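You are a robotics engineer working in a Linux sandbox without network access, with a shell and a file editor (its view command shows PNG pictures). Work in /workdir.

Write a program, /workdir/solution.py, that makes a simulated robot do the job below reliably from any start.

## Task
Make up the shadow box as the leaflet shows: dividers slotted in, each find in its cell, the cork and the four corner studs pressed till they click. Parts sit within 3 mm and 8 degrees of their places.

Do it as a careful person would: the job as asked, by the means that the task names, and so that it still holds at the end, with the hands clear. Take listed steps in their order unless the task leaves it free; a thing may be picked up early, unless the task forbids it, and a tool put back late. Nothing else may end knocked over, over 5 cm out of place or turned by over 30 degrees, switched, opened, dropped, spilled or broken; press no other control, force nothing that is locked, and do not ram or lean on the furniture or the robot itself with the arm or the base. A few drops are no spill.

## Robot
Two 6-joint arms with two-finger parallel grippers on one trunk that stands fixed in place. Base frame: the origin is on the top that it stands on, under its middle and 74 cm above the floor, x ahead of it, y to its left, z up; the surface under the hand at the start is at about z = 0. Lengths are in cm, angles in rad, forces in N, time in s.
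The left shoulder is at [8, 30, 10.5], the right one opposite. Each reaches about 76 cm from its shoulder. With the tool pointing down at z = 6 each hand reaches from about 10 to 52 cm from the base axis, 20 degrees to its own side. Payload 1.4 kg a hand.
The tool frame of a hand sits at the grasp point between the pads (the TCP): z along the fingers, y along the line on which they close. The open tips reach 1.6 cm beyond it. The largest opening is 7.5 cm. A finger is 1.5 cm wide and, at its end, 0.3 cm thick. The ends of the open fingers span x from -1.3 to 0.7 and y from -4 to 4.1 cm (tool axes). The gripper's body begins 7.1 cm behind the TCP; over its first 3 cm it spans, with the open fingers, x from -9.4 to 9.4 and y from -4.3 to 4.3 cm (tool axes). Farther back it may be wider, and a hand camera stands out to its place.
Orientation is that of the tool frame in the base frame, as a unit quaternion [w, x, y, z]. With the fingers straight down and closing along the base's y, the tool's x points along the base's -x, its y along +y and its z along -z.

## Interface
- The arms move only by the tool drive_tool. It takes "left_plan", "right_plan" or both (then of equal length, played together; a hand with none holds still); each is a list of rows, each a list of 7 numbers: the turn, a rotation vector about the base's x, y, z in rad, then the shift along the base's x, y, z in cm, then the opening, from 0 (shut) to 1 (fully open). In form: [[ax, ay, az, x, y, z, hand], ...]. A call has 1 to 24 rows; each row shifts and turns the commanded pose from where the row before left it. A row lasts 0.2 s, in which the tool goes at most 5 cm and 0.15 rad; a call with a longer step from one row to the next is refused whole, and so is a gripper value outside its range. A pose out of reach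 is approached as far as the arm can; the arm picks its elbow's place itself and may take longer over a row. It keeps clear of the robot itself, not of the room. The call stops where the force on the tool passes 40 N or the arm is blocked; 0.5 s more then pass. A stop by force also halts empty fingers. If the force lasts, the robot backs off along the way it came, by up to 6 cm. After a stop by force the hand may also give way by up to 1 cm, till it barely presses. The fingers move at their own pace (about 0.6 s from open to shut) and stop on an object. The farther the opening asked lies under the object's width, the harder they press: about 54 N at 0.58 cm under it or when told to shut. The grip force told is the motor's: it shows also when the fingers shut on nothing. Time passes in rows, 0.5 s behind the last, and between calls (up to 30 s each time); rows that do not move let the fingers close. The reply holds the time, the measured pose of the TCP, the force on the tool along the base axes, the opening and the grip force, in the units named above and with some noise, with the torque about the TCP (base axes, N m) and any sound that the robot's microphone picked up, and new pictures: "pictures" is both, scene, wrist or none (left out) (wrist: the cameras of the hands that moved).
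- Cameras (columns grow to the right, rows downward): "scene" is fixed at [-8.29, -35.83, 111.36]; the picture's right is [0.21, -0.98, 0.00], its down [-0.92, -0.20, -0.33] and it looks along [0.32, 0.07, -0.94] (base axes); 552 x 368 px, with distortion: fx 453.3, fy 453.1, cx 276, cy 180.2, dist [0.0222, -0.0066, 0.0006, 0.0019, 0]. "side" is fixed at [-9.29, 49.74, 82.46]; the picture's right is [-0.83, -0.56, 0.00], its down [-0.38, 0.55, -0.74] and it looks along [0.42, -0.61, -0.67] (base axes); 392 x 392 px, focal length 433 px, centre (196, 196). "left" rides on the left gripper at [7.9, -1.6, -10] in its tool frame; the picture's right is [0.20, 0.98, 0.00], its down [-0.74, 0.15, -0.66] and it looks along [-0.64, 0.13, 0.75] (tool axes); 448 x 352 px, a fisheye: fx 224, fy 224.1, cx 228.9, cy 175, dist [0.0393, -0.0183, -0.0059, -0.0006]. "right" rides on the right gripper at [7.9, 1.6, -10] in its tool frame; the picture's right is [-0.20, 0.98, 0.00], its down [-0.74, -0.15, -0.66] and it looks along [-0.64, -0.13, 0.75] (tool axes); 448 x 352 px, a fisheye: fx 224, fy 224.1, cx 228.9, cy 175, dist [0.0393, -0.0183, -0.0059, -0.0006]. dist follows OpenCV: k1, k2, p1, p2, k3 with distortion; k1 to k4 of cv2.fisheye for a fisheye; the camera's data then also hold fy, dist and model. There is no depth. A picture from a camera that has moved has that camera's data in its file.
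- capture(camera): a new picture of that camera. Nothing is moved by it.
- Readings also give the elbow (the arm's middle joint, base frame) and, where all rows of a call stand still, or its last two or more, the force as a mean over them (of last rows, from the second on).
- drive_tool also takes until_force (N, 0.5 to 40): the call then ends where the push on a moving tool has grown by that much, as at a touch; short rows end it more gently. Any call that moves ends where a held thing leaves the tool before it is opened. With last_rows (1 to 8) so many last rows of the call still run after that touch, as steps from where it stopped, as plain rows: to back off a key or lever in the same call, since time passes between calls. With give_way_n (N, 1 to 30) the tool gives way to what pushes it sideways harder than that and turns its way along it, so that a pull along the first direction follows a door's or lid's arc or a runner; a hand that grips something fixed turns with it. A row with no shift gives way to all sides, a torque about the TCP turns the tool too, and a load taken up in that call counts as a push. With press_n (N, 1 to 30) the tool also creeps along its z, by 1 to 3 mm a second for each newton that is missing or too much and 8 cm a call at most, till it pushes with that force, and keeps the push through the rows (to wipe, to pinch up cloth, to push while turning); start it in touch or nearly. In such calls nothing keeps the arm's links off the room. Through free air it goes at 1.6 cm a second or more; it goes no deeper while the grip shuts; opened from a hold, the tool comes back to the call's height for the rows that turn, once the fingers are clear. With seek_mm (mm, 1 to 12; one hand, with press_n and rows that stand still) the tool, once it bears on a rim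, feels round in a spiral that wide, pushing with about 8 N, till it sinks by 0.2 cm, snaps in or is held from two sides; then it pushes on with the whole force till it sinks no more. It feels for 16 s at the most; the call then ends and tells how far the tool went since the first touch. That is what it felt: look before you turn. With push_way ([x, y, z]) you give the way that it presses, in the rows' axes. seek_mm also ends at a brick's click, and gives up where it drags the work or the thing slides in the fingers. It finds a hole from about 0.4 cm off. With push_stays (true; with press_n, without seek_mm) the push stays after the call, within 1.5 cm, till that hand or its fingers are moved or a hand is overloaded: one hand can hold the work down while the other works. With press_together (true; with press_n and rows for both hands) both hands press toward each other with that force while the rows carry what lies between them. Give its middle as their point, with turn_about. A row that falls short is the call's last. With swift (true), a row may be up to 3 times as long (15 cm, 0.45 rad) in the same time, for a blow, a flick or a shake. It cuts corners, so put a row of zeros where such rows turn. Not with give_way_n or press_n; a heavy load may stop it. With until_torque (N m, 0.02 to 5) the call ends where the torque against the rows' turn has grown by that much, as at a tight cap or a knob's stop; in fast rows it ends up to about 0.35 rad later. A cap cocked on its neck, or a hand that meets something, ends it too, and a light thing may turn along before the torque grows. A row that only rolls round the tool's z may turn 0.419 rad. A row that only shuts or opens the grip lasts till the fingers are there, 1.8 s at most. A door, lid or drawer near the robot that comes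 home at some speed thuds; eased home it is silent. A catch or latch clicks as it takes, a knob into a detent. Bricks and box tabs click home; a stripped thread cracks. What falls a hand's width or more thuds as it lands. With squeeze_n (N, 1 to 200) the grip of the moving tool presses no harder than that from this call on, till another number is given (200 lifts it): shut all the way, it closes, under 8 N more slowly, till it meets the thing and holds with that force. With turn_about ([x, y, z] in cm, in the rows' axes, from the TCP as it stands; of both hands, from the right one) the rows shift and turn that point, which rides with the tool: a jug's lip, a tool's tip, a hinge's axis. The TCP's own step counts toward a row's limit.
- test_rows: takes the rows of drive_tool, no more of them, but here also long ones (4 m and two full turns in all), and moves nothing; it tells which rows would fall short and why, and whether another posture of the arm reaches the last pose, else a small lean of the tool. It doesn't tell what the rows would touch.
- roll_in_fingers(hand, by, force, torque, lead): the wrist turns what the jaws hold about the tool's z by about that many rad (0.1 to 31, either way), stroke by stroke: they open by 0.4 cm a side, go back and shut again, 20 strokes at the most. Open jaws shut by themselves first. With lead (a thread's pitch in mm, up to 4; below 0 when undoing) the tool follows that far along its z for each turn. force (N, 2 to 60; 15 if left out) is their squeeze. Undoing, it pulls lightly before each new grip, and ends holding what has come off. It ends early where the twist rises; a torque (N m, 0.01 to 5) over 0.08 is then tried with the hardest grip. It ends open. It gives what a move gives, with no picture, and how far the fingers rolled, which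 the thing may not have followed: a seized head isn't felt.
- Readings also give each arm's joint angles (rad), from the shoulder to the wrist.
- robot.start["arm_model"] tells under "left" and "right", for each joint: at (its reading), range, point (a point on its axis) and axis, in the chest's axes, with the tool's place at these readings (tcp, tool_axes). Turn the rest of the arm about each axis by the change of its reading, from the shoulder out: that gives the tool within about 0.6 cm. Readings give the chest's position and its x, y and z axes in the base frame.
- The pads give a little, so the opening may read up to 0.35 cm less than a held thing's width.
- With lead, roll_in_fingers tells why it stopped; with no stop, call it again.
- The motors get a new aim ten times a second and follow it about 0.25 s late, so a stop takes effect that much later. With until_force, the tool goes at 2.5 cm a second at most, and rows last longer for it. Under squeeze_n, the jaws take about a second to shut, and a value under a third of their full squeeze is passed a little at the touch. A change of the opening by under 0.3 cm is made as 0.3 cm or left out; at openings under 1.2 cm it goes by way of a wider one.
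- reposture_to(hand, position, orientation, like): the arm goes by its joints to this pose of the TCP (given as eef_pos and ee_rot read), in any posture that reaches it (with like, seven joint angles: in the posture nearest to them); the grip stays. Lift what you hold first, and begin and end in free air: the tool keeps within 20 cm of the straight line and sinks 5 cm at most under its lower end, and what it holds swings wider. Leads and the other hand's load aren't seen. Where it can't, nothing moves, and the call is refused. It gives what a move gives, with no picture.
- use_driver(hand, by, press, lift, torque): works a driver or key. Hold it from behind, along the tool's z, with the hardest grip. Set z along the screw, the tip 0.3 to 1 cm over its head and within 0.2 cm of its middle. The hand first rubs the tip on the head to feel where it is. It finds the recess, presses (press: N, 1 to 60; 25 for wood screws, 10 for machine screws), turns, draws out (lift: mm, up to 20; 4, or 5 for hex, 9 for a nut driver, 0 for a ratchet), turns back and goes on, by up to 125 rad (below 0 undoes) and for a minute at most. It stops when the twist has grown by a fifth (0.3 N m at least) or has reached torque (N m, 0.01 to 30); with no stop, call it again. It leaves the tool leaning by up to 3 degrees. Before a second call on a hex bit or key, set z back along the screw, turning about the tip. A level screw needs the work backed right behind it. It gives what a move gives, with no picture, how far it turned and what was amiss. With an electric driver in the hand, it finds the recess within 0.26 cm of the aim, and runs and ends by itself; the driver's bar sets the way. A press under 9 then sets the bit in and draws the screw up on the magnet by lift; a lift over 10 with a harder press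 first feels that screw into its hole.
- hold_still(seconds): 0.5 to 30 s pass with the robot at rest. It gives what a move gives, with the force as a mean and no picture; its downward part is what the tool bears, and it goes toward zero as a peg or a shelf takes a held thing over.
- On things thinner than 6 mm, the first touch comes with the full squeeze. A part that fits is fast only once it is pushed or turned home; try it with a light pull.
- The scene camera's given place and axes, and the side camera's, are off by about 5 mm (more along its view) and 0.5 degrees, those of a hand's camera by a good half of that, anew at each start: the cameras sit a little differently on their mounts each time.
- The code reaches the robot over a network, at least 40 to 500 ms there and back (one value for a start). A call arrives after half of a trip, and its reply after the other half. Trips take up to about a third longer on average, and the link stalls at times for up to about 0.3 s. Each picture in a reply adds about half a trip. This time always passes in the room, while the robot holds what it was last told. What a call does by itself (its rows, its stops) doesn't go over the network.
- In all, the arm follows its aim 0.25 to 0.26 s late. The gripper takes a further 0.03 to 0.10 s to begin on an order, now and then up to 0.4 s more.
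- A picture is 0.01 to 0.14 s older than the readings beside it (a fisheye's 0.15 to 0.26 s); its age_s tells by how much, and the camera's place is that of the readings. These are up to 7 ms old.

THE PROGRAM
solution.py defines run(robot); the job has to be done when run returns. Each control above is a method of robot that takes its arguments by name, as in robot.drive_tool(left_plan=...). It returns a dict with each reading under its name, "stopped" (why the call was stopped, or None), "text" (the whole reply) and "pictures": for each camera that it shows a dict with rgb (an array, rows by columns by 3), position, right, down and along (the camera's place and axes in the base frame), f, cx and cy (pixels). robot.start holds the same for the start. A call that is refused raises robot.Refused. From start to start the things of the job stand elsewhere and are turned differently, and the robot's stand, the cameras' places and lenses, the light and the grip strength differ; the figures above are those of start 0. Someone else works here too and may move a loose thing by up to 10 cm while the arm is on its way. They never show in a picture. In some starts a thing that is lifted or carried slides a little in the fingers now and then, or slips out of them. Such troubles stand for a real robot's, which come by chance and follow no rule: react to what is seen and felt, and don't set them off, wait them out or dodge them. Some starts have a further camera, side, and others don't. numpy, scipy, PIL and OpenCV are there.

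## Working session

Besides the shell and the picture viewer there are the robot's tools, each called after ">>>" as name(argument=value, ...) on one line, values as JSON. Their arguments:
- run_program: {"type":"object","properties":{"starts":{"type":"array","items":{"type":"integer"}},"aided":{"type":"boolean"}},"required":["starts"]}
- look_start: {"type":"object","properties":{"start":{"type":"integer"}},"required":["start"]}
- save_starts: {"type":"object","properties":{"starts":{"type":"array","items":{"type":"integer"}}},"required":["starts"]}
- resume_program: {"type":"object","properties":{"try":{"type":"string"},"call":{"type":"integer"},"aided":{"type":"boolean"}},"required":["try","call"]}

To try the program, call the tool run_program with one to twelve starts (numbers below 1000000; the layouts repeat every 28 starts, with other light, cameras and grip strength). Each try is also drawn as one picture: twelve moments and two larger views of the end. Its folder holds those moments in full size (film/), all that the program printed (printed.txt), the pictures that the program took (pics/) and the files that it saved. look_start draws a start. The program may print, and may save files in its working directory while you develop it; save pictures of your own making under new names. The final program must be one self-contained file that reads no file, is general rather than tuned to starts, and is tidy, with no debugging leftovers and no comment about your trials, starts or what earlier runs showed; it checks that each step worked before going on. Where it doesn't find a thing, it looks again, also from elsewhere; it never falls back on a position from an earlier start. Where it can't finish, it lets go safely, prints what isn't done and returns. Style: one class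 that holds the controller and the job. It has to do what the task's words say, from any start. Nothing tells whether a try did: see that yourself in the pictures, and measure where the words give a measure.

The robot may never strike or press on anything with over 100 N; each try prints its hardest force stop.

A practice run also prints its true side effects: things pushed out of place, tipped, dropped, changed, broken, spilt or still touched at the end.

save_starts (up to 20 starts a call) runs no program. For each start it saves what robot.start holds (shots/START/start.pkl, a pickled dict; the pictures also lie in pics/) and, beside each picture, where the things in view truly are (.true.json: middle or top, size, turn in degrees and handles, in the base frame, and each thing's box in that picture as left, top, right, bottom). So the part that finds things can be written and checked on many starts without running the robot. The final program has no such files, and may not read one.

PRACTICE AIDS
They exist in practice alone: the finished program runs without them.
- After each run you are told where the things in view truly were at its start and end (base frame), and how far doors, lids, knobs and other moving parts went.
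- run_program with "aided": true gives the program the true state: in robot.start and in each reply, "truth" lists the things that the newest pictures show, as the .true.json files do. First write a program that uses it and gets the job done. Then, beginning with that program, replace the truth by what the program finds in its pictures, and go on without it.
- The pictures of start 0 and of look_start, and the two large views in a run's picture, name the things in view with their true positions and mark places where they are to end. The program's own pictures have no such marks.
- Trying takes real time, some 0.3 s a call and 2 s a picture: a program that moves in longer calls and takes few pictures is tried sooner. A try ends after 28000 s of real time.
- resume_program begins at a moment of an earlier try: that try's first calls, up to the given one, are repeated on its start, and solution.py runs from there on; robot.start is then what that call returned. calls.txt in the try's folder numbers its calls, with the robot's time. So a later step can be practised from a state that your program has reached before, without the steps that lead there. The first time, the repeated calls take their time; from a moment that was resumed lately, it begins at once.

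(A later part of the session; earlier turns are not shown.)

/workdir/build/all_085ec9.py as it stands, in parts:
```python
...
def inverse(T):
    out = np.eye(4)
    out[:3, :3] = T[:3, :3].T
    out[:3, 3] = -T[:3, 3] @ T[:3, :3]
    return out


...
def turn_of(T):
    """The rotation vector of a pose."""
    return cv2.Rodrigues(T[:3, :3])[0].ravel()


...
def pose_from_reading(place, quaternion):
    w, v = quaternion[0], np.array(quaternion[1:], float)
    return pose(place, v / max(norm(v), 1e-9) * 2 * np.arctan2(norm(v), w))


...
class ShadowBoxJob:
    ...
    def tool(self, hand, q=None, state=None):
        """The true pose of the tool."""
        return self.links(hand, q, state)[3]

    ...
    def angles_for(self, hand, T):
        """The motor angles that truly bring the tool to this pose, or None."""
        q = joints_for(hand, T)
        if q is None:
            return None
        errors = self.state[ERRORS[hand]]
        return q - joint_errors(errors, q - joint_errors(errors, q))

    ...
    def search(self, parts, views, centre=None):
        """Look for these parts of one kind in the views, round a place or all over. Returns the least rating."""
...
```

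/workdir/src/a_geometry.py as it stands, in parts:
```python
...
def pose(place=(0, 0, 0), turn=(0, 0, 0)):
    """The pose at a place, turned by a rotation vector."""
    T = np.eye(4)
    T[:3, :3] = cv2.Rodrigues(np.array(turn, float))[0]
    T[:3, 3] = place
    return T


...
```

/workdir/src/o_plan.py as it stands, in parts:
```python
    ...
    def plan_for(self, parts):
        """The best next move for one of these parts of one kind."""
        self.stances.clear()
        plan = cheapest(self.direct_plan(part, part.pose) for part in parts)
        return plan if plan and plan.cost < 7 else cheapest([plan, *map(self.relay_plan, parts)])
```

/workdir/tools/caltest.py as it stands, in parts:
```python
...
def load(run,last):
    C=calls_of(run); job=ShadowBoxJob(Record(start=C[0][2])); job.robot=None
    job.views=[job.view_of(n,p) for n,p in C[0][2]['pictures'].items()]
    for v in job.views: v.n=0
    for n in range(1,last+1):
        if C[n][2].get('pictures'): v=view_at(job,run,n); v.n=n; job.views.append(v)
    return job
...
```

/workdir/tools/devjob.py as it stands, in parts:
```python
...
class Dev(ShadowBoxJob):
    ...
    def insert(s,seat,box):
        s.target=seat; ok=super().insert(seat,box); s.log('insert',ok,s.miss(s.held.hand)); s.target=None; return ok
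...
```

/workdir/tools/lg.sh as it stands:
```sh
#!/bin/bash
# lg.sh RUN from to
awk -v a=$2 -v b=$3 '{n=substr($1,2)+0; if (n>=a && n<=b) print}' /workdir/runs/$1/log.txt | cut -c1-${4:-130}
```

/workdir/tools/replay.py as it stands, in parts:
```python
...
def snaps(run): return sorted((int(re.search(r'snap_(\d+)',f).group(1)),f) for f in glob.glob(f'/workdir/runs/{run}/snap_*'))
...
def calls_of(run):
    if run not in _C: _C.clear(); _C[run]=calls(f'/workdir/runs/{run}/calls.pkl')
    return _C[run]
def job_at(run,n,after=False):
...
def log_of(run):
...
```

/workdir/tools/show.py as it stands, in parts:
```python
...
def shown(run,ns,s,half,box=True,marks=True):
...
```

```bash
cd /workdir; cat src/o_plan.py; cat src/a_geometry.py | sed -n 1,104p; cat > /tmp/s.py <<'E'
import sys; sys.path.insert(0,'/workdir/tools')
from replay import *
np.set_printoptions(precision=3,suppress=True)
run='024_start57'; C=calls_of(run)
job=job_at(run,312); job.reply=C[309][2]; job.stances={}
parts=[p for p in job.parts if p.kind.name=='bottle']
plan=job.plan_for(parts); print(plan.hand,plan.grip,plan.part.pose)
T=plan.part.pose@plan.grip; q=job.angles_for('right',T); print(q,job.tool('right',q)-T)
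E
python /tmp/s.py
```

```text
    # ---- planning

    def stance(self, hand, part, where, grip):
        """The best way for the hand to stand at a part at this pose, spun as the part allows, or None.

        The hand comes from straight above or, where the robot's body is in the way, slantwise along the fingers' width.
        """
        kind, in_box, options = part.kind, self.in_box(where), []
        blank = self.blank_view(hand, grip.width) if in_box else None
        for spin in kind.spins:
            T = where @ spin @ grip.pose
            low = self.angles_for(hand, raised(T, -0.3))
            slack = guard_gap(low, grip.width + 1.3) if joint_margin(low) > 0.04 else -1
            for lead in (0, 3, -3) if slack > -0.5 else ():
                lift = np.array([lead * T[1, 1], -lead * T[0, 1], CARRY_HEIGHT - where[2, 3]])
                high = self.angles_for(hand, shifted(T, lift + (0, 0, 0.3)))
                margin = min(joint_margin(low), joint_margin(high))
                least = min(slack, guard_gap(high, grip.width + 1.3)) if margin > 0.04 else -1
                if least > -0.5:
                    cost = 0.06 / margin + 0.15 * low[5] ** 2 + 0.5 * (low[4] - np.pi / 2) ** 2 + 3 * max(0.0, 1.5 - least) ** 2
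                    cost += 0.1 * abs(lead) + sum(price for side, q, price in self.shunned if side == hand and norm(q - low) < 0.3)
                    if in_box:
                        cost += 0.3 / (0.03 + self.shows(T @ self.mount(hand), blank, apply(self.box(), CELL_POINTS)).mean())
                    options.append(Record(cost=cost, spin=spin, low=T, lift=lift, ends=(low, high), tight=least < 1.5))
                if in_box or kind.racked or self.held or least > 1.2 or (margin <= 0.04 and slack > 3):
                    break
        best = None
        for option in sorted(options, key=lambda each: each.cost):
            if option.cost > (best.cost if best else UNREACHABLE):
                break
            room = min(self.clearance(hand, q, PARKED, loaded=False) for q in option.ends)
            if room > 0.2:
                self.fit_fingers(option, part, grip, in_box)
                option.cost += max(0.0, 1.5 - room) + (0 if in_box else 3 * self.hidden_share(hand, option.low, kind, where))
                best = cheapest([best, option.cost < UNREACHABLE and option])
        return best

    def fit_fingers(self, stance, part, grip, in_box):
        """Give a stance the opening that best keeps the fingers off other things, and add what that costs."""
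        choices = []
        for spare, price in ((2.0, 3 * stance.tight), (1.3, 0.2), (0.8, 0.6)):
            fingers = apply(stance.low, finger_cloud(grip.width + spare))
            if stance.lift[:2].any():
                fingers = np.vstack([fingers + stance.lift * share for share in (0, 0.2, 0.4)])
            gap = self.gap_to_things(fingers, part).min()
            choices.append((price + 3 * max(0.0, 0.45 - gap) if gap > (0.05 if in_box else 0.2) else UNREACHABLE, grip.width + spare))
            if gap > 0.45 and price < 1:
                break
        stance.cost, stance.opening = stance.cost + min(choices)[0], min(choices)[1]

    def hidden_share(self, hand, T, kind, where):
        """How much of a part the box hides from the camera of a tool at this pose."""
        back = inverse(self.box())
        return hides(BOX, (back @ T @ self.mount(hand))[:3, 3], apply(back @ where, kind.face[::3] * (1, 1, 0.7))).mean()

    def known_stance(self, hand, part, where, grip):
        key = hand, id(part), where.tobytes(), id(grip)
        if key not in self.stances:
            self.stances[key] = self.stance(hand, part, where, grip)
        return self.stances[key]

    def plans_between(self, part, source, targets, hands=HANDS):
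        """The best plan that takes a part from the source pose to one of the target poses with one hand, or None."""
        best = None
        for grip in GRIPS[part.kind.name]:
            if best and best.cost < grip.price + 1.5:
                break
            for hand in hands:
                pick = self.known_stance(hand, part, source, grip)
                if pick and not (best and best.cost < grip.price + pick.cost + 0.3):
                    for index, target in enumerate(targets):
                        put = self.known_stance(hand, part, target, grip)
                        best = cheapest([best, put and Record(
                            cost=grip.price + pick.cost + put.cost, part=part, hand=hand, pick=pick, width=grip.width,
                            grip=pick.spin @ grip.pose, index=index, target=target, seat=None)])
        return best

    def free_seats(self, kind):
        return [seat for seat in kind.goals if not any(part.seat is seat for part in self.parts)]

    def direct_plan(self, part, source):
        seats = self.free_seats(part.kind)
        plan = self.plans_between(part, source, [self.box() @ seat for seat in seats])
        if plan:
            plan.seat = seats[plan.index]
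        return plan

    def free_spots(self, part):
        """Spots (x, y) on the table with room for the part and the fingers."""
        spots = GRID[::2, ::2].reshape(-1, 2)
        spots = spots[self.open_table(spots, part.kind.radius + 2.5)]
        return spots[self.gap_to_things(np.c_[spots, np.full(len(spots), 0.25)], part) > min(5.9, part.kind.radius + 2.5)]

    def relay_plan(self, part):
        """A plan that sets a part down on the table where it can be taken on to its seat, or None."""
        kind, seat, spots = part.kind, self.box() @ self.free_seats(part.kind)[0], self.free_spots(part)
        options, plans = [], []
        for first in HANDS:
            for second in HANDS:
                ends = ((first, part.pose), (second, seat))
                reaches = [norm(where[:2, 3] - SHOULDER[hand][:2]) for hand, where in ends]
                strain = sum((np.maximum(reach - 42, 0) / 4) ** 2 + (norm(spots - SHOULDER[hand][:2], axis=1) - np.clip(reach, 28, 40)) ** 2 / 30
                             for (hand, _), reach in zip(ends, reaches))
                options += [(strain[i], first, spots[i]) for i in np.argsort(strain)[:12] if max(reaches) < 68]
        for _, hand, spot in sorted(options, key=lambda option: option[0]):
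            for yaw in np.arange(0, kind.period, np.pi / 4) if kind.period > 1 else [0]:
                where = flat_pose(*spot, yaw)
                plan = self.plans_between(part, part.pose, [where], [hand])
                onward = plan and self.direct_plan(part, where)
                if onward:
                    plan.cost += onward.cost + 1
                    plans.append(plan)
            if len(plans) > 8 or any(plan.cost < 7 for plan in plans):
                break
        return cheapest(plans)

    def plan_for(self, parts):
        """The best next move for one of these parts of one kind."""
        self.stances.clear()
        plan = cheapest(self.direct_plan(part, part.pose) for part in parts)
        return plan if plan and plan.cost < 7 else cheapest([plan, *map(self.relay_plan, parts)])
"""Make up the shadow box: slot in the dividers, set each find in its cell, press in the cork and the studs.

The hand cameras do the measuring. Each arm is calibrated against the box, each part is fitted as a
solid model on the table, in the fingers and in its place, and the soft arm is servoed onto the target.
Lengths are in cm and angles in rad; poses are 4 x 4 matrices.
"""
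from functools import lru_cache
from types import SimpleNamespace as Record

import cv2
import numpy as np
from scipy.ndimage import gaussian_filter1d
from scipy.optimize import linear_sum_assignment

cv2.setNumThreads(1)
norm = np.linalg.norm
DEG = np.pi / 180
HANDS = ("left", "right")
OTHER = {"left": "right", "right": "left"}


# ---------------------------------------------------------------------------------------------- poses

def pose(place=(0, 0, 0), turn=(0, 0, 0)):
    """The pose at a place, turned by a rotation vector."""
    T = np.eye(4)
    T[:3, :3] = cv2.Rodrigues(np.array(turn, float))[0]
    T[:3, 3] = place
    return T


def flat_pose(x, y, yaw=0.0, z=0.0):
    return pose((x, y, z), (0, 0, yaw))


def inverse(T):
    out = np.eye(4)
    out[:3, :3] = T[:3, :3].T
    out[:3, 3] = -T[:3, 3] @ T[:3, :3]
    return out


def apply(T, points):
    return np.asarray(points) @ T[:3, :3].T + T[:3, 3]


def turn_of(T):
    """The rotation vector of a pose."""
    return cv2.Rodrigues(T[:3, :3])[0].ravel()


def offset(A, B):
    """Pose B in the axes of pose A, as [shift, turn]."""
    D = inverse(A) @ B
    return np.r_[D[:3, 3], turn_of(D)]


def nudged(T, step):
    """The pose moved by [shift, turn] in its own axes."""
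    return T @ pose(step[:3], step[3:])


def shifted(T, shift):
    """The pose moved along the axes that it is given in."""
    return pose(shift) @ T


def raised(T, height):
    return shifted(T, (0, 0, height))


def yaw_of(T):
    return np.arctan2(T[1, 0], T[0, 0])


def tilt_of(T):
    return np.arccos(np.clip(T[2, 2], -1, 1))


def levelled(T, z=0.0):
    return flat_pose(T[0, 3], T[1, 3], yaw_of(T), z)


def wrap(angle, period=2 * np.pi):
    return (angle + period / 2) % period - period / 2


def tool_pose(place, yaw, lean=0.0):
    """The tool pointing down, its camera looking along yaw, its fingers leaning that way by lean."""
    return pose(place, (0, 0, yaw)) @ pose(turn=(0, np.pi - lean, 0))


def pose_from_reading(place, quaternion):
    w, v = quaternion[0], np.array(quaternion[1:], float)
    return pose(place, v / max(norm(v), 1e-9) * 2 * np.arctan2(norm(v), w))


def pose_from_axes(place, axes):
    u, _, vt = np.linalg.svd(np.array(axes, float).T)
    T = pose(place)
    T[:3, :3] = u @ vt
    return T


right [[-0.664 -0.707  0.242 -0.255]
 [-0.664  0.707  0.242 -0.255]
 [-0.342  0.    -0.94   2.719]
 [ 0.     0.     0.     1.   ]] [[ 1.    -0.     0.    41.11 ]
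 [ 0.     1.     0.     3.196]
 [ 0.     0.     1.     0.   ]
 [ 0.     0.     0.     1.   ]]
[ 0.769  0.693  1.263  0.797  1.524 -0.001] [[-0.  0. -0. -0.]
 [-0.  0. -0. -0.]
 [ 0.  0. -0. -0.]
 [ 0.  0.  0.  0.]]
```

```bash
cd /workdir; for r in runs/024_*; do echo $r $(grep -c " drive " $r/log.txt) $(grep " drive " $r/log.txt | grep -vc "snap\|click"); done; grep " drive " runs/024_start57/log.txt | grep -v "snap\|click" | cut -c1-330 | head -20; cat > /tmp/s.py <<'E'
import sys; sys.path.insert(0,'/workdir/tools')
from replay import *
np.set_printoptions(precision=3,suppress=True)
for run in ['024_start57']:
  for n,f in snaps(run):
    d=pickle.load(open(f,'rb')); print(n,d['lag']['right'],d['lag']['left'])
E
python /tmp/s.py | head -20
```

```text
runs/024_start57 0 0
runs/024_start60 1 1
runs/024_start66 7 2
runs/024_start67 7 2
runs/024_start69 5 0
runs/024_start70 16 11
runs/024_start71 5 0
runs/024_start74 2 1
runs/024_start75 5 0
runs/024_start76 2 2
runs/024_start77 5 0
runs/024_start78 7 1
52 [0. 0. 0. 0. 0. 0.] [0. 0. 0. 0. 0. 0.]
52 [0. 0. 0. 0. 0. 0.] [0. 0. 0. 0. 0. 0.]
62 [-0.002 -0.011  0.007 -0.005 -0.002 -0.004] [0. 0. 0. 0. 0. 0.]
76 [-0.007  0.007 -0.001  0.002 -0.008 -0.009] [0. 0. 0. 0. 0. 0.]
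86 [-0.007  0.007 -0.001  0.002 -0.008 -0.009] [-0.004  0.011  0.001 -0.005 -0.006 -0.001]
102 [-0.007  0.007 -0.001  0.002 -0.008 -0.009] [-0.003 -0.004  0.011 -0.012 -0.007 -0.005]
108 [-0.007  0.007 -0.001  0.002 -0.008 -0.009] [-0.003  0.007  0.005 -0.006 -0.005 -0.005]
123 [-0.007  0.007 -0.001  0.002 -0.008 -0.009] [-0.003 -0.003  0.    -0.004 -0.006 -0.006]
134 [-0.004 -0.006  0.008 -0.005 -0.002 -0.008] [-0.003 -0.003  0.    -0.004 -0.006 -0.006]
288 [ 0.04  -0.004  0.01  -0.001  0.023  0.04 ] [-0.003 -0.003  0.    -0.004 -0.006 -0.006]
296 [ 0.037  0.002  0.001  0.003 -0.005  0.036] [-0.003 -0.003  0.    -0.004 -0.006 -0.006]
309 [ 0.038  0.036 -0.035  0.003 -0.002  0.035] [-0.003 -0.003  0.    -0.004 -0.006 -0.006]
323 [ 0.013  0.04  -0.04   0.04   0.003  0.012] [-0.003 -0.003  0.    -0.004 -0.006 -0.006]
325 [ 0.013  0.04  -0.04   0.04   0.003  0.012] [-0.003 -0.003  0.    -0.004 -0.006 -0.006]
333 [ 0.013  0.04  -0.04   0.04   0.003  0.012] [-0.003 -0.003  0.    -0.004 -0.006 -0.006]
340 [ 0.013  0.04  -0.04   0.04   0.003  0.012] [-0.003 -0.003  0.    -0.004 -0.006 -0.006]
353 [ 0.013  0.04  -0.04   0.04   0.003  0.012] [-0.003 -0.003  0.    -0.004 -0.006 -0.006]
356 [ 0.013  0.04  -0.04   0.04   0.003  0.012] [-0.003 -0.003  0.    -0.004 -0.006 -0.006]
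368 [ 0.013  0.04  -0.04   0.04   0.003  0.012] [-0.003 -0.003  0.    -0.004 -0.006 -0.006]
```

```bash
cd /workdir; cat > tools/sync.py <<'E'
# sync.py RUN hand from to: summed command minus reading, per call
from replay import *
np.set_printoptions(precision=2,suppress=True)
def series(run,hand):
    C=calls_of(run); r=C[0][2]; aim=pose_from_reading(r[hand+'_eef_pos'],r[hand+'_ee_rot']); out=[]
    for n,(name,k,r) in enumerate(C):
        if name!='drive_tool' or hand+'_plan' not in k: continue
        for row in k[hand+'_plan']:
            aim=aim.copy(); aim[:3,:3]=pose(turn=row[:3])[:3,:3]@aim[:3,:3]; aim[:3,3]+=row[3:6]
        T=pose_from_reading(r[hand+'_eef_pos'],r[hand+'_ee_rot'])
        out.append((n,aim[:3,3]-T[:3,3],turn_of(aim@inverse(T))*1e3,np.array(r[hand+'_force']),T[:3,3],len(k[hand+'_plan']),r))
        if r['stopped'] or 'out of reach' in r['text']: aim=T
    return out
if __name__=='__main__':
    for n,d,t,F,p,l,r in series(sys.argv[1],sys.argv[2]):
        if int(sys.argv[3])<=n<=int(sys.argv[4]): print(n,l,d,t.round(),F.round(),p)
E
cd tools; python sync.py 024_start57 right 134 312 | awk 'NR%4==1'
```

```text
134 2 [ 0.1  -0.13  0.29] [ 1. -2.  5.] [ 0. -0. -0.] [34.64 16.52  4.01]
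140 6 [ 0.05 -0.05 -0.02] [-0.  4.  1.] [-0.  0.  1.] [ 24.47 -15.14   6.54]
144 5 [ 0.06 -0.1  -0.43] [3. 6. 0.] [-2.  1.  6.] [ 24.54 -15.11   5.93]
148 21 [-1.77 -1.1  -1.62] [-50.  82.   9.] [-1. -1.  9.] [ 24.95 -15.09   4.87]
153 6 [0.04 0.01 0.13] [-1.  1. -2.] [-0.  1.  1.] [ 24.39 -15.19   6.35]
157 5 [-0.85 -0.58 -1.12] [-27.  46.   2.] [-2. -0.  8.] [ 24.51 -15.16   5.01]
161 3 [-2.06 -1.4  -2.28] [-67. 101.   5.] [-4. -0. 15.] [ 24.55 -15.17   4.76]
166 6 [0.04 0.1  0.05] [-2.  4.  0.] [0. 0. 1.] [ 24.19 -15.07   6.54]
170 4 [-1.65 -0.88 -1.89] [-50.  82.   7.] [-2. -0. 12.] [ 24.49 -15.1    4.93]
175 6 [-0.02  0.26  0.01] [-5.  3.  5.] [-1.  0.  1.] [ 24.15 -15.18   6.55]
179 5 [-0.01  0.3   0.05] [-1.  7.  1.] [1. 0. 1.] [ 24.13 -15.05   5.47]
183 21 [-1.9  -0.73 -1.78] [-53.  92.   5.] [-1. -0.  9.] [ 24.61 -15.04   4.89]
188 6 [0.06 0.38 0.08] [-2.  6.  4.] [-2.  0.  0.] [ 23.92 -15.11   6.42]
192 21 [-1.3  -0.4  -1.09] [-34.  64.  12.] [1. 0. 6.] [ 24.43 -14.91   4.97]
196 3 [-0.14  0.4  -0.13] [ 1. 14.  5.] [0. 0. 3.] [ 24.67 -15.06   4.99]
201 5 [0.02 0.55 0.06] [ 2.  4. -3.] [0. 0. 1.] [ 23.99 -15.11   5.5 ]
205 21 [-1.86 -0.65 -1.72] [-54.  96.  13.] [-1. -1. 10.] [ 24.48 -14.94   4.88]
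210 6 [0.07 0.53 0.01] [-3.  2.  1.] [-0.  1.  1.] [ 23.85 -15.02   6.59]
214 21 [-1.18 -0.12 -1.02] [-34.  63.   8.] [-0. -0.  3.] [ 24.27 -15.03   5.02]
218 3 [-0.08  0.55 -0.1 ] [0. 9. 8.] [-1. -0.  5.] [ 24.58 -15.01   4.98]
223 5 [-0.79  0.04 -1.22] [-27.  49.   0.] [-0.  0.  6.] [ 24.06 -15.05   5.14]
227 3 [-2.36 -0.85 -2.36] [-69. 122.  15.] [-0.  0. 14.] [ 24.47 -15.03   4.86]
232 5 [0.13 0.78 0.01] [-3.  1.  2.] [ 0. -0. -2.] [ 23.83 -15.24   5.4 ]
236 21 [-1.95 -0.36 -1.92] [-61. 100.  12.] [-3.  0. 12.] [ 24.5  -15.18   4.87]
241 6 [ 0.09  0.99 -0.01] [ 1. 11.  4.] [-1.  1.  0.] [ 23.95 -15.09   6.62]
245 5 [ 0.16  1.   -0.  ] [3. 7. 0.] [-1. -1.  0.] [ 23.9  -15.12   5.44]
249 21 [-1.83 -0.09 -1.88] [-56.  99.  16.] [-3. -1. 11.] [ 24.48 -15.11   4.87]
254 6 [ 0.16  1.03 -0.02] [-1.  9.  2.] [-1.  0. -0.] [ 23.48 -14.97   6.57]
258 4 [-1.57 -0.01 -1.72] [-47.  91.  13.] [-0. -1.  8.] [ 23.85 -15.     4.97]
263 6 [0.22 1.29 0.06] [-2.  5.  2.] [-0.  0.  0.] [ 23.68 -15.48   6.62]
267 6 [ 0.18  1.19 -0.02] [-4. 10.  7.] [-0.  1.  0.] [ 23.78 -15.25   6.77]
271 21 [-1.1   0.53 -1.01] [-32.  62.   9.] [-0. -1.  5.] [ 24.21 -15.18   4.95]
275 3 [-0.02  1.33  0.09] [7. 8. 8.] [0. 1. 1.] [ 24.6  -15.22   5.06]
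281 6 [ 0.06  1.36 -0.09] [3. 4. 3.] [-1.  0. -0.] [ 35.81 -35.76   4.65]
285 5 [-1.01  1.62 -1.36] [16. 62.  4.] [-2.  1.  5.] [ 35.7  -35.64   3.97]
290 8 [0.34 1.37 0.08] [1. 6. 2.] [-2.  0. -0.] [ 36.31 -37.29   8.86]
295 6 [ 0.09  1.36 -0.06] [7. 6. 2.] [0. 0. 1.] [ 35.53 -35.81   2.98]
300 6 [0.22 1.28 0.05] [5. 4. 6.] [0. 1. 0.] [ 24.06 -15.83   6.66]
305 4 [ 0.25  1.29 -0.05] [-3.  1.  5.] [-1. -0. -1.] [ 24.99 -15.54   4.22]
309 6 [0.28 1.47 0.42] [ 6. -5.  3.] [-1. -0. -1.] [ 24.72 -15.62   7.29]
```

```bash
cd /workdir/tools; cat > /tmp/s.py <<'E'
import sys; sys.path.insert(0,'/workdir/tools')
from replay import *
np.set_printoptions(precision=3,suppress=True,linewidth=150)
C=calls_of('024_start57')
print(np.array(C[146][1]['right_plan'])[:,:6])
rows=np.array([row for n in range(134,282) if C[n][0]=='drive_tool' for row in C[n][1].get('right_plan',[])])
for d in (1,2,3): print(d,(rows[:,3:6]-rows[:,3:6].round(d)).sum(0))
for e in (0.01,0.02,0.05,0.1): print(e,(rows[:,3:6]*(abs(rows[:,3:6])<e)).sum(0),rows[norm(rows[:,3:6],axis=1)<e,3:6].sum(0))
print(C[146][2]['text'])
E
python /tmp/s.py; python sync.py 024_start57 right 151 178
```

```text
[[ 0.     0.     0.     0.3    0.     0.   ]
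 [ 0.     0.     0.016 -0.07   0.193  0.   ]
 [ 0.     0.     0.    -0.178  0.103  0.   ]
 [-0.    -0.    -0.016 -0.202 -0.036  0.   ]
 [-0.     0.    -0.016 -0.132 -0.157  0.   ]
 [ 0.     0.     0.     0.    -0.205  0.   ]
 [ 0.    -0.     0.016  0.132 -0.157  0.   ]
 [ 0.     0.     0.016  0.202 -0.036  0.   ]
 [ 0.     0.     0.     0.178  0.103  0.   ]
 [ 0.    -0.    -0.016  0.07   0.193  0.   ]
 [ 0.     0.    -0.016 -0.07   0.193  0.   ]
 [ 0.     0.     0.    -0.178  0.103  0.   ]
 [ 0.    -0.     0.016 -0.202 -0.036  0.   ]
 [ 0.     0.     0.016 -0.132 -0.157  0.   ]
 [ 0.     0.     0.     0.    -0.205  0.   ]
 [ 0.    -0.    -0.016  0.132 -0.157  0.   ]
 [ 0.     0.    -0.016  0.202 -0.036  0.   ]
 [ 0.     0.     0.     0.178  0.103  0.   ]
 [ 0.    -0.     0.016  0.07   0.193  0.   ]
 [ 0.     0.     0.    -0.3    0.     0.   ]
 [ 0.     0.     0.     0.     0.     0.   ]]
1 [1.727 0.81  1.26 ]
2 [0.197 1.4   0.04 ]
3 [-0.008 -0.037  0.006]
0.01 [ 0.058  0.015 -0.006] [0. 0. 0.]
0.02 [ 0.591  0.049 -0.006] [0. 0. 0.]
0.05 [ 1.509 -3.386  0.032] [0. 0. 0.]
0.1 [ 0.991 -9.735  0.49 ] [0. 0. 0.]
time: 297.3
left_eef_pos: [39.13, 40.32, 50.83]
left_ee_rot: [0.721, -0.104, 0.677, 0.108]
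left_force: [1.4, -0.4, -0.3]
left_wrist_torque: [-0.04, 0.02, -0.01]
left_opening: 1.71
left_finger_force: 0.1
left_joint angles: [-0.305, -0.342, 0.0, 1.339, 0.511, 1.566, 0.003]
left_elbow: [-0.59, 27.91, 35.4]
right_eef_pos: [24.73, -15.07, 5.24]
right_ee_rot: [0.252, 0.044, 0.966, 0.023]
right_force: [1.2, -0.3, 4.3]
right_wrist_torque: [0.03, 0.22, 0.0]
right_opening: 0.31
right_finger_force: 51.4
right_joint angles: [0.775, -0.347, 0.0, 2.423, 0.67, 1.902, 0.799]
right_elbow: [1.0, -34.89, 35.31]
right joints allow a turn about the tool's z of: [1.222, -3.142]
chest position: [0.0, -0.01, 10.49]
chest axes: [[1.0, 0.0, 0.0], [0.0, 1.0, 0.0], [0.0, 0.0, 1.0]]
152 6 [-0.05 -0.06 -0.04] [-1.  8.  2.] [-0. -1.  1.] [ 24.57 -15.15   6.57]
153 6 [0.04 0.01 0.13] [-1.  1. -2.] [-0.  1.  1.] [ 24.39 -15.19   6.35]
154 6 [-0.04 -0.04 -0.03] [-2.  7.  5.] [ 0. -0.  1.] [ 24.56 -15.08   6.68]
155 6 [ 0.03 -0.04 -0.  ] [-3.  2.  1.] [-0.  0.  1.] [ 24.44 -15.11   6.54]
156 5 [0.01 0.02 0.04] [-4.  1.  2.] [ 0. -0.  1.] [ 24.49 -15.17   5.43]
157 5 [-0.85 -0.58 -1.12] [-27.  46.   2.] [-2. -0.  8.] [ 24.51 -15.16   5.01]
158 21 [-0.93 -0.55 -1.07] [-35.  51.   4.] [-1. -1.  8.] [ 24.59 -15.19   4.96]
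159 4 [-1.46 -0.99 -1.93] [-51.  77.   5.] [-3. -1. 14.] [ 24.54 -15.16   4.91]
160 21 [-1.49 -1.01 -1.92] [-53.  79.   4.] [-4. -0. 14.] [ 24.57 -15.14   4.9 ]
161 3 [-2.06 -1.4  -2.28] [-67. 101.   5.] [-4. -0. 15.] [ 24.55 -15.17   4.76]
162 3 [-0.27 -0.04 -0.23] [-7. 15.  5.] [1. 2. 2.] [ 24.84 -15.17   4.99]
164 6 [-0.01  0.17  0.06] [-2.  7.  5.] [-1.  0.  0.] [ 24.23 -15.29   6.46]
165 6 [0.03 0.12 0.08] [-3.  1.  3.] [-0.  0.  1.] [ 24.17 -15.03   6.49]
166 6 [0.04 0.1  0.05] [-2.  4.  0.] [0. 0. 1.] [ 24.19 -15.07   6.54]
167 5 [0.01 0.12 0.04] [0. 3. 1.] [-1.  0.  1.] [ 24.24 -15.09   5.48]
168 5 [-0.75 -0.38 -1.05] [-27.  42.   0.] [-1.  0.  6.] [ 24.17 -15.18   5.05]
169 21 [-1.15 -0.45 -0.96] [-31.  52.   8.] [ 0. -0.  6.] [ 24.57 -15.11   4.96]
170 4 [-1.65 -0.88 -1.89] [-50.  82.   7.] [-2. -0. 12.] [ 24.49 -15.1    4.93]
171 21 [-1.69 -0.84 -1.86] [-52.  86.   5.] [-2. -1. 11.] [ 24.53 -15.14   4.9 ]
172 3 [-2.23 -1.22 -2.24] [-65. 110.  10.] [-3. -1. 14.] [ 24.49 -15.18   4.8 ]
173 3 [-0.11  0.1  -0.13] [-4. 11.  3.] [-1.  2.  3.] [ 24.64 -15.17   4.98]
175 6 [-0.02  0.26  0.01] [-5.  3.  5.] [-1.  0.  1.] [ 24.15 -15.18   6.55]
176 6 [0.04 0.29 0.12] [-6.  3.  3.] [-0. -0. -1.] [ 24.04 -15.06   6.4 ]
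177 6 [-0.03  0.27  0.06] [-1.  5.  3.] [-1. -0.  1.] [ 24.16 -15.01   6.56]
178 6 [0.02 0.27 0.07] [1. 8. 3.] [-0. -0.  1.] [ 24.07 -15.02   6.51]
```

```bash
cd /workdir/tools; cat > /tmp/s.py <<'E'
import sys; sys.path.insert(0,'/workdir/tools')
from sync import *
np.set_printoptions(precision=2,suppress=True,linewidth=150)
for run in ('024_start57','024_start60','024_start74'):
  C=calls_of(run)
  for hand in HANDS:
    S=series(run,hand); S=[s for s in S if norm(s[3])<3]
    rows=np.array([row for n in range(len(C)) if C[n][0]=='drive_tool' for row in C[n][1].get(hand+'_plan',[])])
    print(run,hand,np.median([s[1] for s in S[-25:]],0),(rows[:,3:6]-rows[:,3:6].round(2)).sum(0),'turn',np.median([s[2] for s in S[-25:]],0),[(rows[:,:3]-rows[:,:3].round(d)).sum(0)*1e3 for d in (3,4)])
E
python /tmp/s.py; cd ..; grep -n "PLAN red" runs/024_start76/log.txt | head -5;  tools/lg.sh 024_start76 410 440 220
```

```text
024_start57 left [-0.09 -0.07 -0.12] [ 0.04 -0.07 -0.18] turn [ 3.23  0.29 -2.5 ] [array([-2.4 ,  6.06,  9.08]), array([ 0.  , -1.94, -0.72])]
024_start57 right [ 0.24  1.27 -0.03] [0.28 1.34 0.15] turn [-2.81  3.89  3.1 ] [array([  7.96, -22.21,  -4.69]), array([-0.64, -0.11, -1.89])]
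024_start60 left [-0.25  2.75  0.21] [-0.23  4.53  0.26] turn [31.35 -3.8   6.18] [array([-26.65,  -3.06, 133.02]), array([ 0.35, -4.26,  2.52])]
024_start60 right [ 0.06  0.06 -0.05] [-0.   -0.01 -0.01] turn [-2.1   0.25 -0.03] [array([ 2.87, -5.42,  6.74]), array([-0.13,  0.58, -0.26])]
024_start74 left [ 0.06  0.05 -0.01] [ 0.02 -0.02 -0.08] turn [-5.59 -2.12 -1.88] [array([-3.84,  6.61,  3.04]), array([-0.34,  0.81, -0.76])]
024_start74 right [-0.05 -0.15 -0.1 ] [-0.24  1.8  -0.03] turn [-2.7   1.44 -0.26] [array([ 4.27,  0.18, 12.17]), array([-0.33,  3.78,  1.97])]
320:#410 t898 PLAN red spool right lean 10 cost 9.2 w2.4/3.7 lead 0 gap 0.2 from [12 -37] to [26 -5] 
330:#422 t924 PLAN red spool right lean 30 cost 9.7 w2.4/3.7 lead 3 gap 0.3 from [12 -37] to [5 -60] relay
331:#428 t924 PLAN red spool right lean 30 cost 10.6 w2.4/3.7 lead 0 gap 0.6 from [12 -37] to [5 -60] relay
332:#434 t924 PLAN red spool right lean 10 cost 10.9 w2.4/3.7 lead 0 gap 0.2 from [12 -37] to [26 -5] 
333:#440 t924 PLAN red spool right lean 38 cost 18.8 w2.4/3.7 lead 0 gap -0.4 from [12 -37] to [17 -58] relay
#410 t898  glide rise  err [0.12 -0.44 -0.38] F [-0 1 -1] 
#410 t898  box share 0.77 n 306 [0.18 0.06 -0.03] [-1 -3 2]
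#410 t898 SEATED teal spool rating 0.78 share 0.78 n 90 [0.01 -0.03 0.01] [26 -12 0]
#410 t898 PLAN red spool right lean 10 cost 9.2 w2.4/3.7 lead 0 gap 0.2 from [12 -37] to [26 -5] 
#413 t908  measure red spool 0.72 [-0.06 -0.03 -0.05 -0.00]
#418 t919  settle True n 5 err [0.27 -0.97 1.38] 
#419 t920 drive False None ["right hand out of reach, approached as far as the arm can: row 3 (row 3: the arm would meet the robot's body; short by 0.4 cm and 0.0 rad)"]
#419 t920  glide feel_table  err [0.26 -0.97 3.00] F [6 0 35] 
#419 t920  table None
#421 t923 drive False None ["right hand out of reach, approached as far as the arm can: row 2 (row 2: the arm would meet the robot's body; short by 1.0 cm and 0.017 rad)"]
#421 t923  glide rise  err [0.21 0.33 -3.31] F [4 -1 24] 
#422 t924  glide rise  err [-0.53 2.58 -3.31] F [-2 2 -1] 
#422 t924 pick False
#422 t924 PLAN red spool right lean 30 cost 9.7 w2.4/3.7 lead 3 gap 0.3 from [12 -37] to [5 -60] relay
#428 t924 PLAN red spool right lean 30 cost 10.6 w2.4/3.7 lead 0 gap 0.6 from [12 -37] to [5 -60] relay
#434 t924 PLAN red spool right lean 10 cost 10.9 w2.4/3.7 lead 0 gap 0.2 from [12 -37] to [26 -5] 
#440 t924 PLAN red spool right lean 38 cost 18.8 w2.4/3.7 lead 0 gap -0.4 from [12 -37] to [17 -58] relay
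```

```bash
cd /workdir; (cd tools; python sync.py 024_start76 right 409 419; python sync.py 024_start74 right 420 440); tools/lg.sh 024_start74 422 475 120
```

```text
409 1 [ 0.05  1.14 -0.31] [-5.  5. -0.] [-0.  0.  0.] [ 19.54 -22.76   4.06]
410 5 [0.13 1.35 0.08] [ 8. -2.  3.] [-0.  1. -1.] [ 19.66 -23.21   7.31]
413 12 [ 0.04  1.24 -0.22] [-2. -0.  6.] [1. 1. 1.] [ 13.28 -37.72   9.32]
414 7 [-0.06  1.52 -1.86] [15. -2. -2.] [ 4.  1. 20.] [ 13.91 -37.73   4.4 ]
415 6 [-0.51  2.08 -2.51] [ 40.   8. -10.] [ 5.  0. 28.] [ 13.62 -37.59   4.21]
416 6 [-0.48  2.3  -2.59] [ 53.   7. -12.] [ 6.  1. 29.] [ 13.6  -37.57   4.2 ]
417 6 [-0.48  2.29 -2.6 ] [ 54.   8. -12.] [ 5.  0. 28.] [ 13.58 -37.55   4.2 ]
418 6 [-0.47  2.25 -2.59] [ 53.   5. -14.] [ 5.  0. 29.] [ 13.55 -37.51   4.18]
419 5 [-0.55  2.28 -4.17] [ 51.   2. -13.] [ 6.  0. 35.] [ 13.54 -37.51   4.15]
420 2 [-0.02  1.23 -0.55] [-8.  6.  0.] [0. 0. 4.] [ 27.89 -14.15   5.53]
421 1 [-0.01  1.22 -0.58] [-8.  6.  0.] [ 0. -0.  0.] [ 27.88 -14.14   5.56]
422 4 [0.18 1.34 0.3 ] [ 3.  1. -4.] [-1. -1. -2.] [ 27.6  -14.31   7.15]
424 10 [-0.33  1.43 -0.14] [3. 6. 0.] [ 0. -0. -0.] [ 24.6  -38.56   8.02]
425 6 [-0.16  1.44 -0.38] [9. 3. 0.] [-0. -0. -0.] [ 24.96 -38.     3.22]
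426 6 [-0.14  1.33 -0.2 ] [6. 3. 0.] [ 0. -1.  0.] [ 23.9  -37.26   2.79]
427 4 [-0.17  1.34 -0.53] [4. 5. 0.] [1. 1. 7.] [ 23.99 -37.35   1.66]
428 6 [-0.17  1.36 -0.15] [ 4.  5. -2.] [0. 0. 1.] [ 24.03 -37.3    1.72]
429 6 [-0.12  1.28 -0.08] [2. 2. 2.] [-0. -0.  1.] [ 23.95 -37.24   1.69]
430 6 [-0.17  1.34 -0.12] [5. 3. 4.] [ 0. -0.  1.] [ 24.06 -37.34   1.8 ]
431 6 [-0.15  1.38 -0.2 ] [4. 2. 2.] [-0.  1.  0.] [ 24.   -37.35   1.85]
432 6 [-0.13  1.33 -0.3 ] [7. 7. 2.] [-0.  0.  1.] [ 23.97 -37.29   1.89]
433 2 [ 0.02  1.27 -0.1 ] [2. 2. 2.] [-0. -0.  1.] [ 23.82 -37.23   1.69]
434 5 [-0.19  1.25  0.1 ] [ 1. -2.  0.] [ 0.  1. -0.] [ 23.79 -37.35   7.41]
436 16 [-0.09  1.42  0.14] [-8.  2.  9.] [-0. -2.  0.] [22.48 -3.34  7.73]
437 6 [-0.11  1.38 -0.14] [-6.  8.  2.] [ 1. -0.  0.] [20.98 -2.89  6.57]
438 6 [-0.02  1.33 -0.24] [-6.  6.  5.] [-0. -0.  1.] [22.03 -2.38  6.54]
439 6 [-0.18  1.27 -0.27] [-5.  9.  2.] [-1.  0.  0.] [22.31 -2.29  6.55]
440 6 [-0.07  1.37 -0.1 ] [-4.  5.  3.] [-0.  0. -0.] [22.13 -2.32  6.37]
#422 t898  glide rise  err [-0.26 -0.15 -0.62] F [-1 -1 -2] 
#422 t898  box share 0.91 n 528 [0.02 -0.08 0.03] [-2 0 2]
#422 t898 SEATED cork rating 0.84 share 0.84 n 31 [0.03 -0.07 0.00] [19 -2 0]
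#422 t898 PLAN large bead right lean 0 cost 1.4 w3.0/5.0 lead 0 gap 2.5 from [24 -38] to [23 -2] 
#424 t901  measure large bead 0.95 [-0.32 0.02 -0.04 -0.00]
#426 t906  settle True n 2 err [-0.12 -0.11 -0.18] 
#427 t907  glide feel_table  err [-0.05 -0.19 0.34] F [1 1 7] 
#427 t907  table -0.21
#432 t918  settle True n 5 err [-0.12 -0.20 0.13] 
#433 t920  close True 2.88 23.2 [0.21 -0.06 0.07]
#434 t922  glide rise  err [0.05 -0.15 -0.40] F [0 1 -0] 
#434 t922  held merit 0.93 n 70 [-0.01 -0.01 -0.01] [-3 -11 -0]  
#434 t922 pick True
#436 t926  box share 0.90 n 276 [-0.16 0.07 0.06] [-1 5 1]
#436 t926  held merit 0.77 n 67 [-0.00 -0.02 -0.01] [-3 -8 -0]  
#441 t937  settle True n 5 err [-0.45 -0.48 -0.13] miss [0.54 -0.42 2.28] 4
#442 t937  box share 0.86 n 253 [-0.04 0.12 0.03] [-1 6 -2]
#442 t937  held merit 0.74 n 67 [-0.00 -0.00 -0.01] [-3 -9 -0]  miss [0.51 -0.53 2.31] 8
#447 t948  settle True n 5 err [-0.33 -0.63 -0.22] miss [0.68 -0.28 2.04] 1
#448 t949  glide insert  err [-0.29 -0.52 0.69] F [1 2 6] miss [0.56 -0.24 1.91] -0
#448 t949  BLOCKED excess -0.06 miss [0.56 -0.24 1.91] -0
#449 t949  box share 0.83 n 238 [-0.06 0.04 -0.02] [-2 7 -1]
#449 t949  held merit 0.71 n 67 [-0.01 0.00 -0.01] [-3 -9 0]  miss [0.59 -0.25 1.95] 1
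#454 t960  settle True n 5 err [-0.35 -0.48 -0.08] miss [0.53 -0.30 2.19] -1
#455 t962  glide insert  err [-0.34 -0.46 0.68] F [-0 2 8] miss [0.50 -0.30 1.90] -1
#456 t967  WIGGLE insert miss [0.54 -0.28 1.90] 5
#456 t967  BLOCKED excess -0.06 miss [0.54 -0.28 1.90] 5
#457 t967  box share 0.85 n 238 [0.01 0.05 0.01] [-1 5 2]
#457 t967  held merit 0.81 n 61 [0.01 0.01 -0.01] [-4 -11 -0]  miss [0.51 -0.31 1.90] 3
#462 t978  settle True n 5 err [-0.41 -0.58 -0.24] miss [0.71 -0.37 2.03] 3
#463 t980  glide insert  err [-0.31 -0.50 0.67] F [1 4 8] miss [0.61 -0.28 1.89] 3
#464 t985  WIGGLE insert miss [0.65 -0.26 1.88] -2
#464 t985  BLOCKED excess -0.08 miss [0.65 -0.26 1.88] -2
#465 t985  box share 0.84 n 245 [-0.02 -0.03 -0.01] [-3 4 -0]
#465 t985  held merit 0.68 n 51 [0.00 -0.00 -0.01] [-3 -11 0]  miss [0.68 -0.23 1.90] -1
#470 t996  settle True n 5 err [-0.42 -0.60 -0.25] miss [0.58 -0.37 2.01] -1
#471 t997  glide insert  err [-0.40 -0.51 0.70] F [0 3 8] miss [0.49 -0.35 1.92] -1
#472 t1002  WIGGLE insert miss [0.53 -0.34 1.91] 5
#472 t1002  BLOCKED excess -0.06 miss [0.53 -0.34 1.91] 5
#473 t1002  box share 0.80 n 227 [-0.02 0.01 -0.00] [-1 5 2]
#473 t1002  held merit 0.76 n 57 [-0.00 0.00 -0.00] [-3 -9 -0]  miss [0.52 -0.34 1.91] 3
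```

```bash
cd /workdir/tools; cat > /tmp/s.py <<'E'
import sys; sys.path.insert(0,'/workdir/tools')
from replay import *
import os
for run in sorted(os.listdir('/workdir/runs')):
    if not run.startswith(('024','021')): continue
    L=log_of(run); seq=[]; last=None
    for n,t,k,h in L:
        if k is None or not k.racked: continue
        if t.startswith('PLAN'): seq=[]; lean=re.search(r'lean (\d+)',t).group(1)
        m=re.search(r'miss \[(.*?)\] (\S+)',t)
        if t.startswith('settle') and m: last=m.group(1)+' '+m.group(2)
        if t.startswith('glide insert'): seq.append(f'({last})%s'%m.group(1).split()[2]+'/'+re.search(r'F \[(.*?)\]',t).group(1).split()[2])
        if t.startswith('glide work_in') : seq.append(m.group(1).split()[2]+'/'+re.search(r'F \[(.*?)\]',t).group(1).split()[2])
        if t.startswith('WIGGLE'): seq.append('W'+m.group(1).split()[2])
        if t.startswith('BLOCKED'): seq.append('B')
        if t.startswith('insert') and run!='024_start60': print(run[2:3]+run[9:],k.name[0],lean,' '.join(seq)[:125],t[7])
E
python /tmp/s.py
```

```text
Traceback (most recent call last):
  File "/tmp/s.py", line 6, in <module>
    L=log_of(run); seq=[]; last=None
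  File "/workdir/tools/replay.py", line 26, in log_of
    for l in open(f'/workdir/runs/{run}/log.txt'):
             ~~~~^^^^^^^^^^^^^^^^^^^^^^^^^^^^^^^^
FileNotFoundError: [Errno 2] No such file or directory: '/workdir/runs/021_start0/log.txt'
```

```bash
cd /workdir/tools; ls ../runs | tr '\n' ' '; sed -i "s/    if not run.startswith(('024','021')): continue/    if not run.startswith(('024')) or not os.path.exists(f'\/workdir\/runs\/{run}\/log.txt'): continue/" /tmp/s.py; python /tmp/s.py; df -h /workdir | tail -1
```

```text
003_start11 004_start11 005_start11 006_start11 007_start11 008_start0 008_start11 009_start11 009_start6 009_start7 010_start34 010_start35 010_start6 010_start7 011_start0 011_start1 011_start2 011_start3 012_start4 012_start5 012_start8 012_start9 013_start0 013_start11 014_start0 014_start2 015_start1 015_start3 015_start4 015_start5 015_start6 015_start7 016_start0 016_start2 017_start1 017_start10 017_start11 017_start17 017_start4 017_start5 018_start1 018_start3 019_start12 019_start13 019_start14 019_start15 019_start16 019_start18 019_start19 019_start20 019_start21 019_start22 020_start0 020_start1 020_start10 020_start11 020_start2 020_start3 020_start4 020_start5 020_start6 020_start7 020_start8 020_start9 021_start0 021_start1 021_start2 021_start3 021_start4 021_start5 023_start60 024_start57 024_start60 024_start66 024_start67 024_start69 024_start70 024_start71 024_start74 024_start75 024_start76 024_start77 024_start78 colours.pkl guard.pkl 457 l 10 (-0.05 -0.02 3.00 0)1.38/0 0.08/-0 -0.28/7 T
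457 s 0 (-0.01 0.08 2.88 1)1.83/0 0.66/1 -0.14/3 T
457 s 10 (0.03 0.02 2.71 -1)1.87/-0 0.73/0 0.18/4 -0.01/6 T
457 s 30 (-0.03 0.02 2.85 1)2.18/6 1.85/8 W1.47 1.15/9 W1.12 1.08/15 (0.05 -0.02 2.79 2)1.68/1 1.28/8 W1.23 1.18/14 W1.17 1.02/15 (0.0 F
457 s 0 (0.01 0.04 2.83 -2)1.66/1 0.42/-1 -0.14/7 T
466 l 0 (0.00 0.02 2.84 0)1.93/-0 0.72/1 -0.12/3 T
466 s 10 (0.00 -0.02 2.81 3)1.47/0 0.38/1 0.10/6 T
466 s 0 (-0.02 0.01 2.85 -0)2.30/4 1.66/4 1.31/5 W0.97 0.89/11 W0.71 0.63/11 (0.00 0.00 2.72 1)1.88/-1 1.01/1 0.78/7 W0.69 0.62/5 W0. T
466 s 0 (-0.03 0.04 2.85 0)1.84/2 0.41/0 -0.15/7 T
467 l 0 (0.00 0.02 2.92 6)1.75/-1 0.58/0 -0.19/4 T
467 s 0 (0.01 -0.02 2.80 2)2.29/0 1.30/1 0.29/2 0.02/5 T
467 s 0 (-0.08 0.03 2.80 0)1.71/-1 0.38/0 -0.03/6 T
467 s 0 (0.01 0.04 2.79 -8)2.59/5 B (-0.01 -0.02 2.71 1)2.18/1 0.71/1 0.03/6 T
469 l 10 (0.01 0.00 2.73 -1)2.00/2 1.12/2 0.65/6 0.62/11 W-0.17 T
469 s 0 (-0.02 0.04 2.85 -0)1.76/1 0.27/0 -0.15/8 T
469 s 10 (-0.04 -0.01 2.76 5)1.97/0 0.81/1 0.05/4 T
469 s 10 (-0.01 0.04 2.72 -8)1.80/1 0.55/1 -0.03/6 T
470 l 10 (0.01 0.01 2.77 2)1.80/1 0.60/1 -0.18/3 T
470 s 0 (0.02 -0.01 2.69 -0)1.89/-1 0.72/0 -0.18/3 T
470 s 10 (-0.13 0.04 3.04 -3)1.62/0 0.31/-0 -0.16/5 T
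470 s 30 (0.03 -0.00 2.77 -1)2.31/1 2.09/3 W0.69 -0.36/5 T
471 l 0 (0.03 0.02 2.72 4)1.72/0 0.40/0 -0.38/7 T
471 s 0 (0.07 -0.03 2.84 2)2.26/1 0.80/-1 -0.03/5 T
471 s 0 (-0.07 -0.02 2.80 0)1.76/1 0.55/0 -0.03/7 T
471 s 0 (0.02 -0.01 2.82 -4)1.68/1 0.48/1 -0.02/7 T
474 l 10 (0.11 0.00 2.84 -3)1.79/1 0.51/1 -0.21/5 T
474 s 0 (0.01 0.03 2.79 -2)2.10/1 1.16/0 0.22/3 0.14/7 T
474 s 10 (-0.02 0.01 2.80 -3)2.11/1 1.08/2 0.21/4 0.10/6 T
474 s 30 (0.03 0.04 2.75 -6)2.31/9 2.27/12 W1.84 1.51/10 W1.35 1.30/14 (-0.06 0.12 2.78 -2)1.82/1 1.44/10 W1.41 1.36/12 W1.30 1.10/13  F
474 s 0 (0.01 -0.01 2.72 -3)1.72/0 0.57/1 0.05/7 0.05/9 T
475 l 0 (-0.01 -0.00 2.79 -1)1.64/0 0.26/0 -0.25/5 T
475 s 0 (0.02 -0.03 2.78 1)2.45/5 B (0.00 0.00 2.64 3)1.85/-0 0.53/0 -0.09/6 T
475 s 0 (-0.10 0.03 2.81 -2)2.48/6 B (0.01 0.04 2.88 3)2.41/5 W1.48 0.25/-0 -0.04/7 T
475 s 0 (-0.04 0.05 2.81 -0)1.77/1 0.52/1 -0.09/6 T
476 l 0 (-0.00 0.02 2.70 -3)1.73/0 0.49/1 -0.12/6 T
476 s 10 (-0.01 0.02 2.79 -2)2.07/5 1.99/12 W1.67 1.44/12 W1.17 1.15/18 (0.02 0.01 2.76 0)1.73/0 1.31/8 W1.29 1.26/14 W1.23 1.21/17 (0 F
476 s 0 (-0.12 0.10 2.81 3)2.36/6 B (-0.08 0.20 2.78 1)2.44/7 W1.51 0.39/0 -0.15/9 T
476 s 0 (0.02 -0.04 2.68 3)2.01/-0 0.60/1 -0.09/5 T
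476 s 10 (-0.04 -0.01 2.82 -6)2.14/1 1.01/2 0.07/3 -0.00/6 T
477 l 0 (-0.02 0.04 2.83 3)1.68/0 0.37/0 -0.25/6 T
477 s 0 (-0.00 -0.01 2.79 5)1.74/-0 0.45/0 -0.11/8 T
477 s 0 (0.01 -0.01 2.82 -1)1.68/1 0.47/1 -0.03/8 T
477 s 0 (-0.04 -0.03 2.75 -2)1.75/1 0.59/0 -0.06/6 T
478 l 0 (0.03 0.04 2.73 3)2.12/1 0.83/0 -0.21/2 T
478 s 0 (-0.05 0.01 2.74 0)2.48/4 B (-0.07 0.03 2.76 1)2.48/5 W1.51 0.13/0 -0.05/6 T
478 s 0 (0.03 -0.01 2.86 -3)2.37/4 B (0.01 0.10 2.71 7)1.72/0 0.49/1 -0.00/9 T
478 s 0 (-0.01 -0.02 2.77 -2)1.69/1 0.42/1 0.03/9 T
/dev/vda        252G  6.9G   75G   9% /
```

```bash
cd /workdir/tools; cat > /tmp/s.py <<'E'
import sys; sys.path.insert(0,'/workdir/tools')
from show import *
ims=shown('024_start60',[57,62,73,85,92,105],1.6,140,box=False)
ims=[np.clip((i/255.)**0.6*255,0,255).astype(np.uint8) for i in ims]
cv2.imwrite('/workdir/v/a.png',np.vstack([np.hstack(ims[:3]),np.hstack(ims[3:])]))
E
python /tmp/s.py; ./lg.sh 024_start60 100 125 110
```

```text
#100 t228  WIGGLE work_in miss [0.11 0.15 1.05] -2
#101 t230  glide work_in 5 err [-0.03 0.16 0.72] F [0 -1 11] miss [0.14 0.09 0.98] -2
#102 t235  WIGGLE work_in miss [0.18 0.10 0.95] -3
#103 t236  glide work_in 7 err [-0.07 0.21 0.76] F [-1 1 12] miss [0.17 0.13 0.92] -0
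#104 t237  glide ease  err [0.04 0.09 0.13] F [0 4 0] miss [0.27 0.10 1.05] -0
#105 t237  box share 0.83 n 470 [0.18 0.06 -0.01] [10 -11 -4]
#105 t237  held merit 0.47 n 25 [0.16 -0.01 -0.01] [-1 5 8]  miss [0.42 -0.02 1.04] 10
#107 t242  settle True n 2 err [-0.04 -0.00 0.05] miss [0.06 0.04 2.83] 0
#108 t243  glide insert  err [0.05 0.04 -0.04] F [-0 0 1] miss [0.13 -0.04 1.68] 0
#109 t245  glide work_in 3 err [0.01 -0.00 0.17] F [1 -2 8] miss [0.06 0.01 1.06] 0
#110 t246  glide work_in 3 err [0.03 0.01 0.76] F [1 -1 10] miss [0.08 -0.01 1.03] 0
#111 t251  WIGGLE work_in miss [0.14 -0.00 1.00] -4
#112 t252  glide work_in 5 err [0.04 0.10 0.76] F [0 0 12] miss [0.16 0.00 0.97] 0
#113 t257  WIGGLE work_in miss [0.25 -0.01 0.94] 3
#114 t258  glide work_in 7 err [-0.02 0.18 0.79] F [-0 0 12] miss [0.23 0.06 0.94] 3
#115 t259  glide ease  err [0.13 0.08 0.08] F [-0 0 2] miss [0.34 -0.05 1.01] 3
#116 t259  box share 0.83 n 476 [0.03 -0.00 -0.03] [9 -8 1]
#116 t259  held merit 0.51 n 25 [0.13 0.01 -0.00] [-1 2 6]  miss [0.45 0.01 1.05] 6
#118 t264  settle True n 2 err [0.01 0.00 -0.00] miss [-0.05 -0.02 2.77] 3
#119 t265  glide insert  err [0.00 -0.07 0.01] F [0 0 1] miss [-0.12 -0.02 1.73] 1
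#120 t267  glide work_in 3 err [-0.07 -0.04 0.20] F [0 -1 7] miss [-0.12 0.07 1.13] -2
#121 t268  glide work_in 3 err [-0.10 0.00 0.76] F [-0 -0 11] miss [-0.09 0.11 1.09] -2
#122 t273  WIGGLE work_in miss [0.03 0.01 1.09] -7
#123 t274  glide work_in 5 err [0.03 0.11 0.77] F [-0 0 11] miss [0.04 0.02 1.06] -7
#124 t279  WIGGLE work_in miss [0.07 0.17 1.05] -7
#125 t280  glide work_in 7 err [-0.05 0.20 0.79] F [1 -0 14] miss [0.11 0.12 1.03] -4
```

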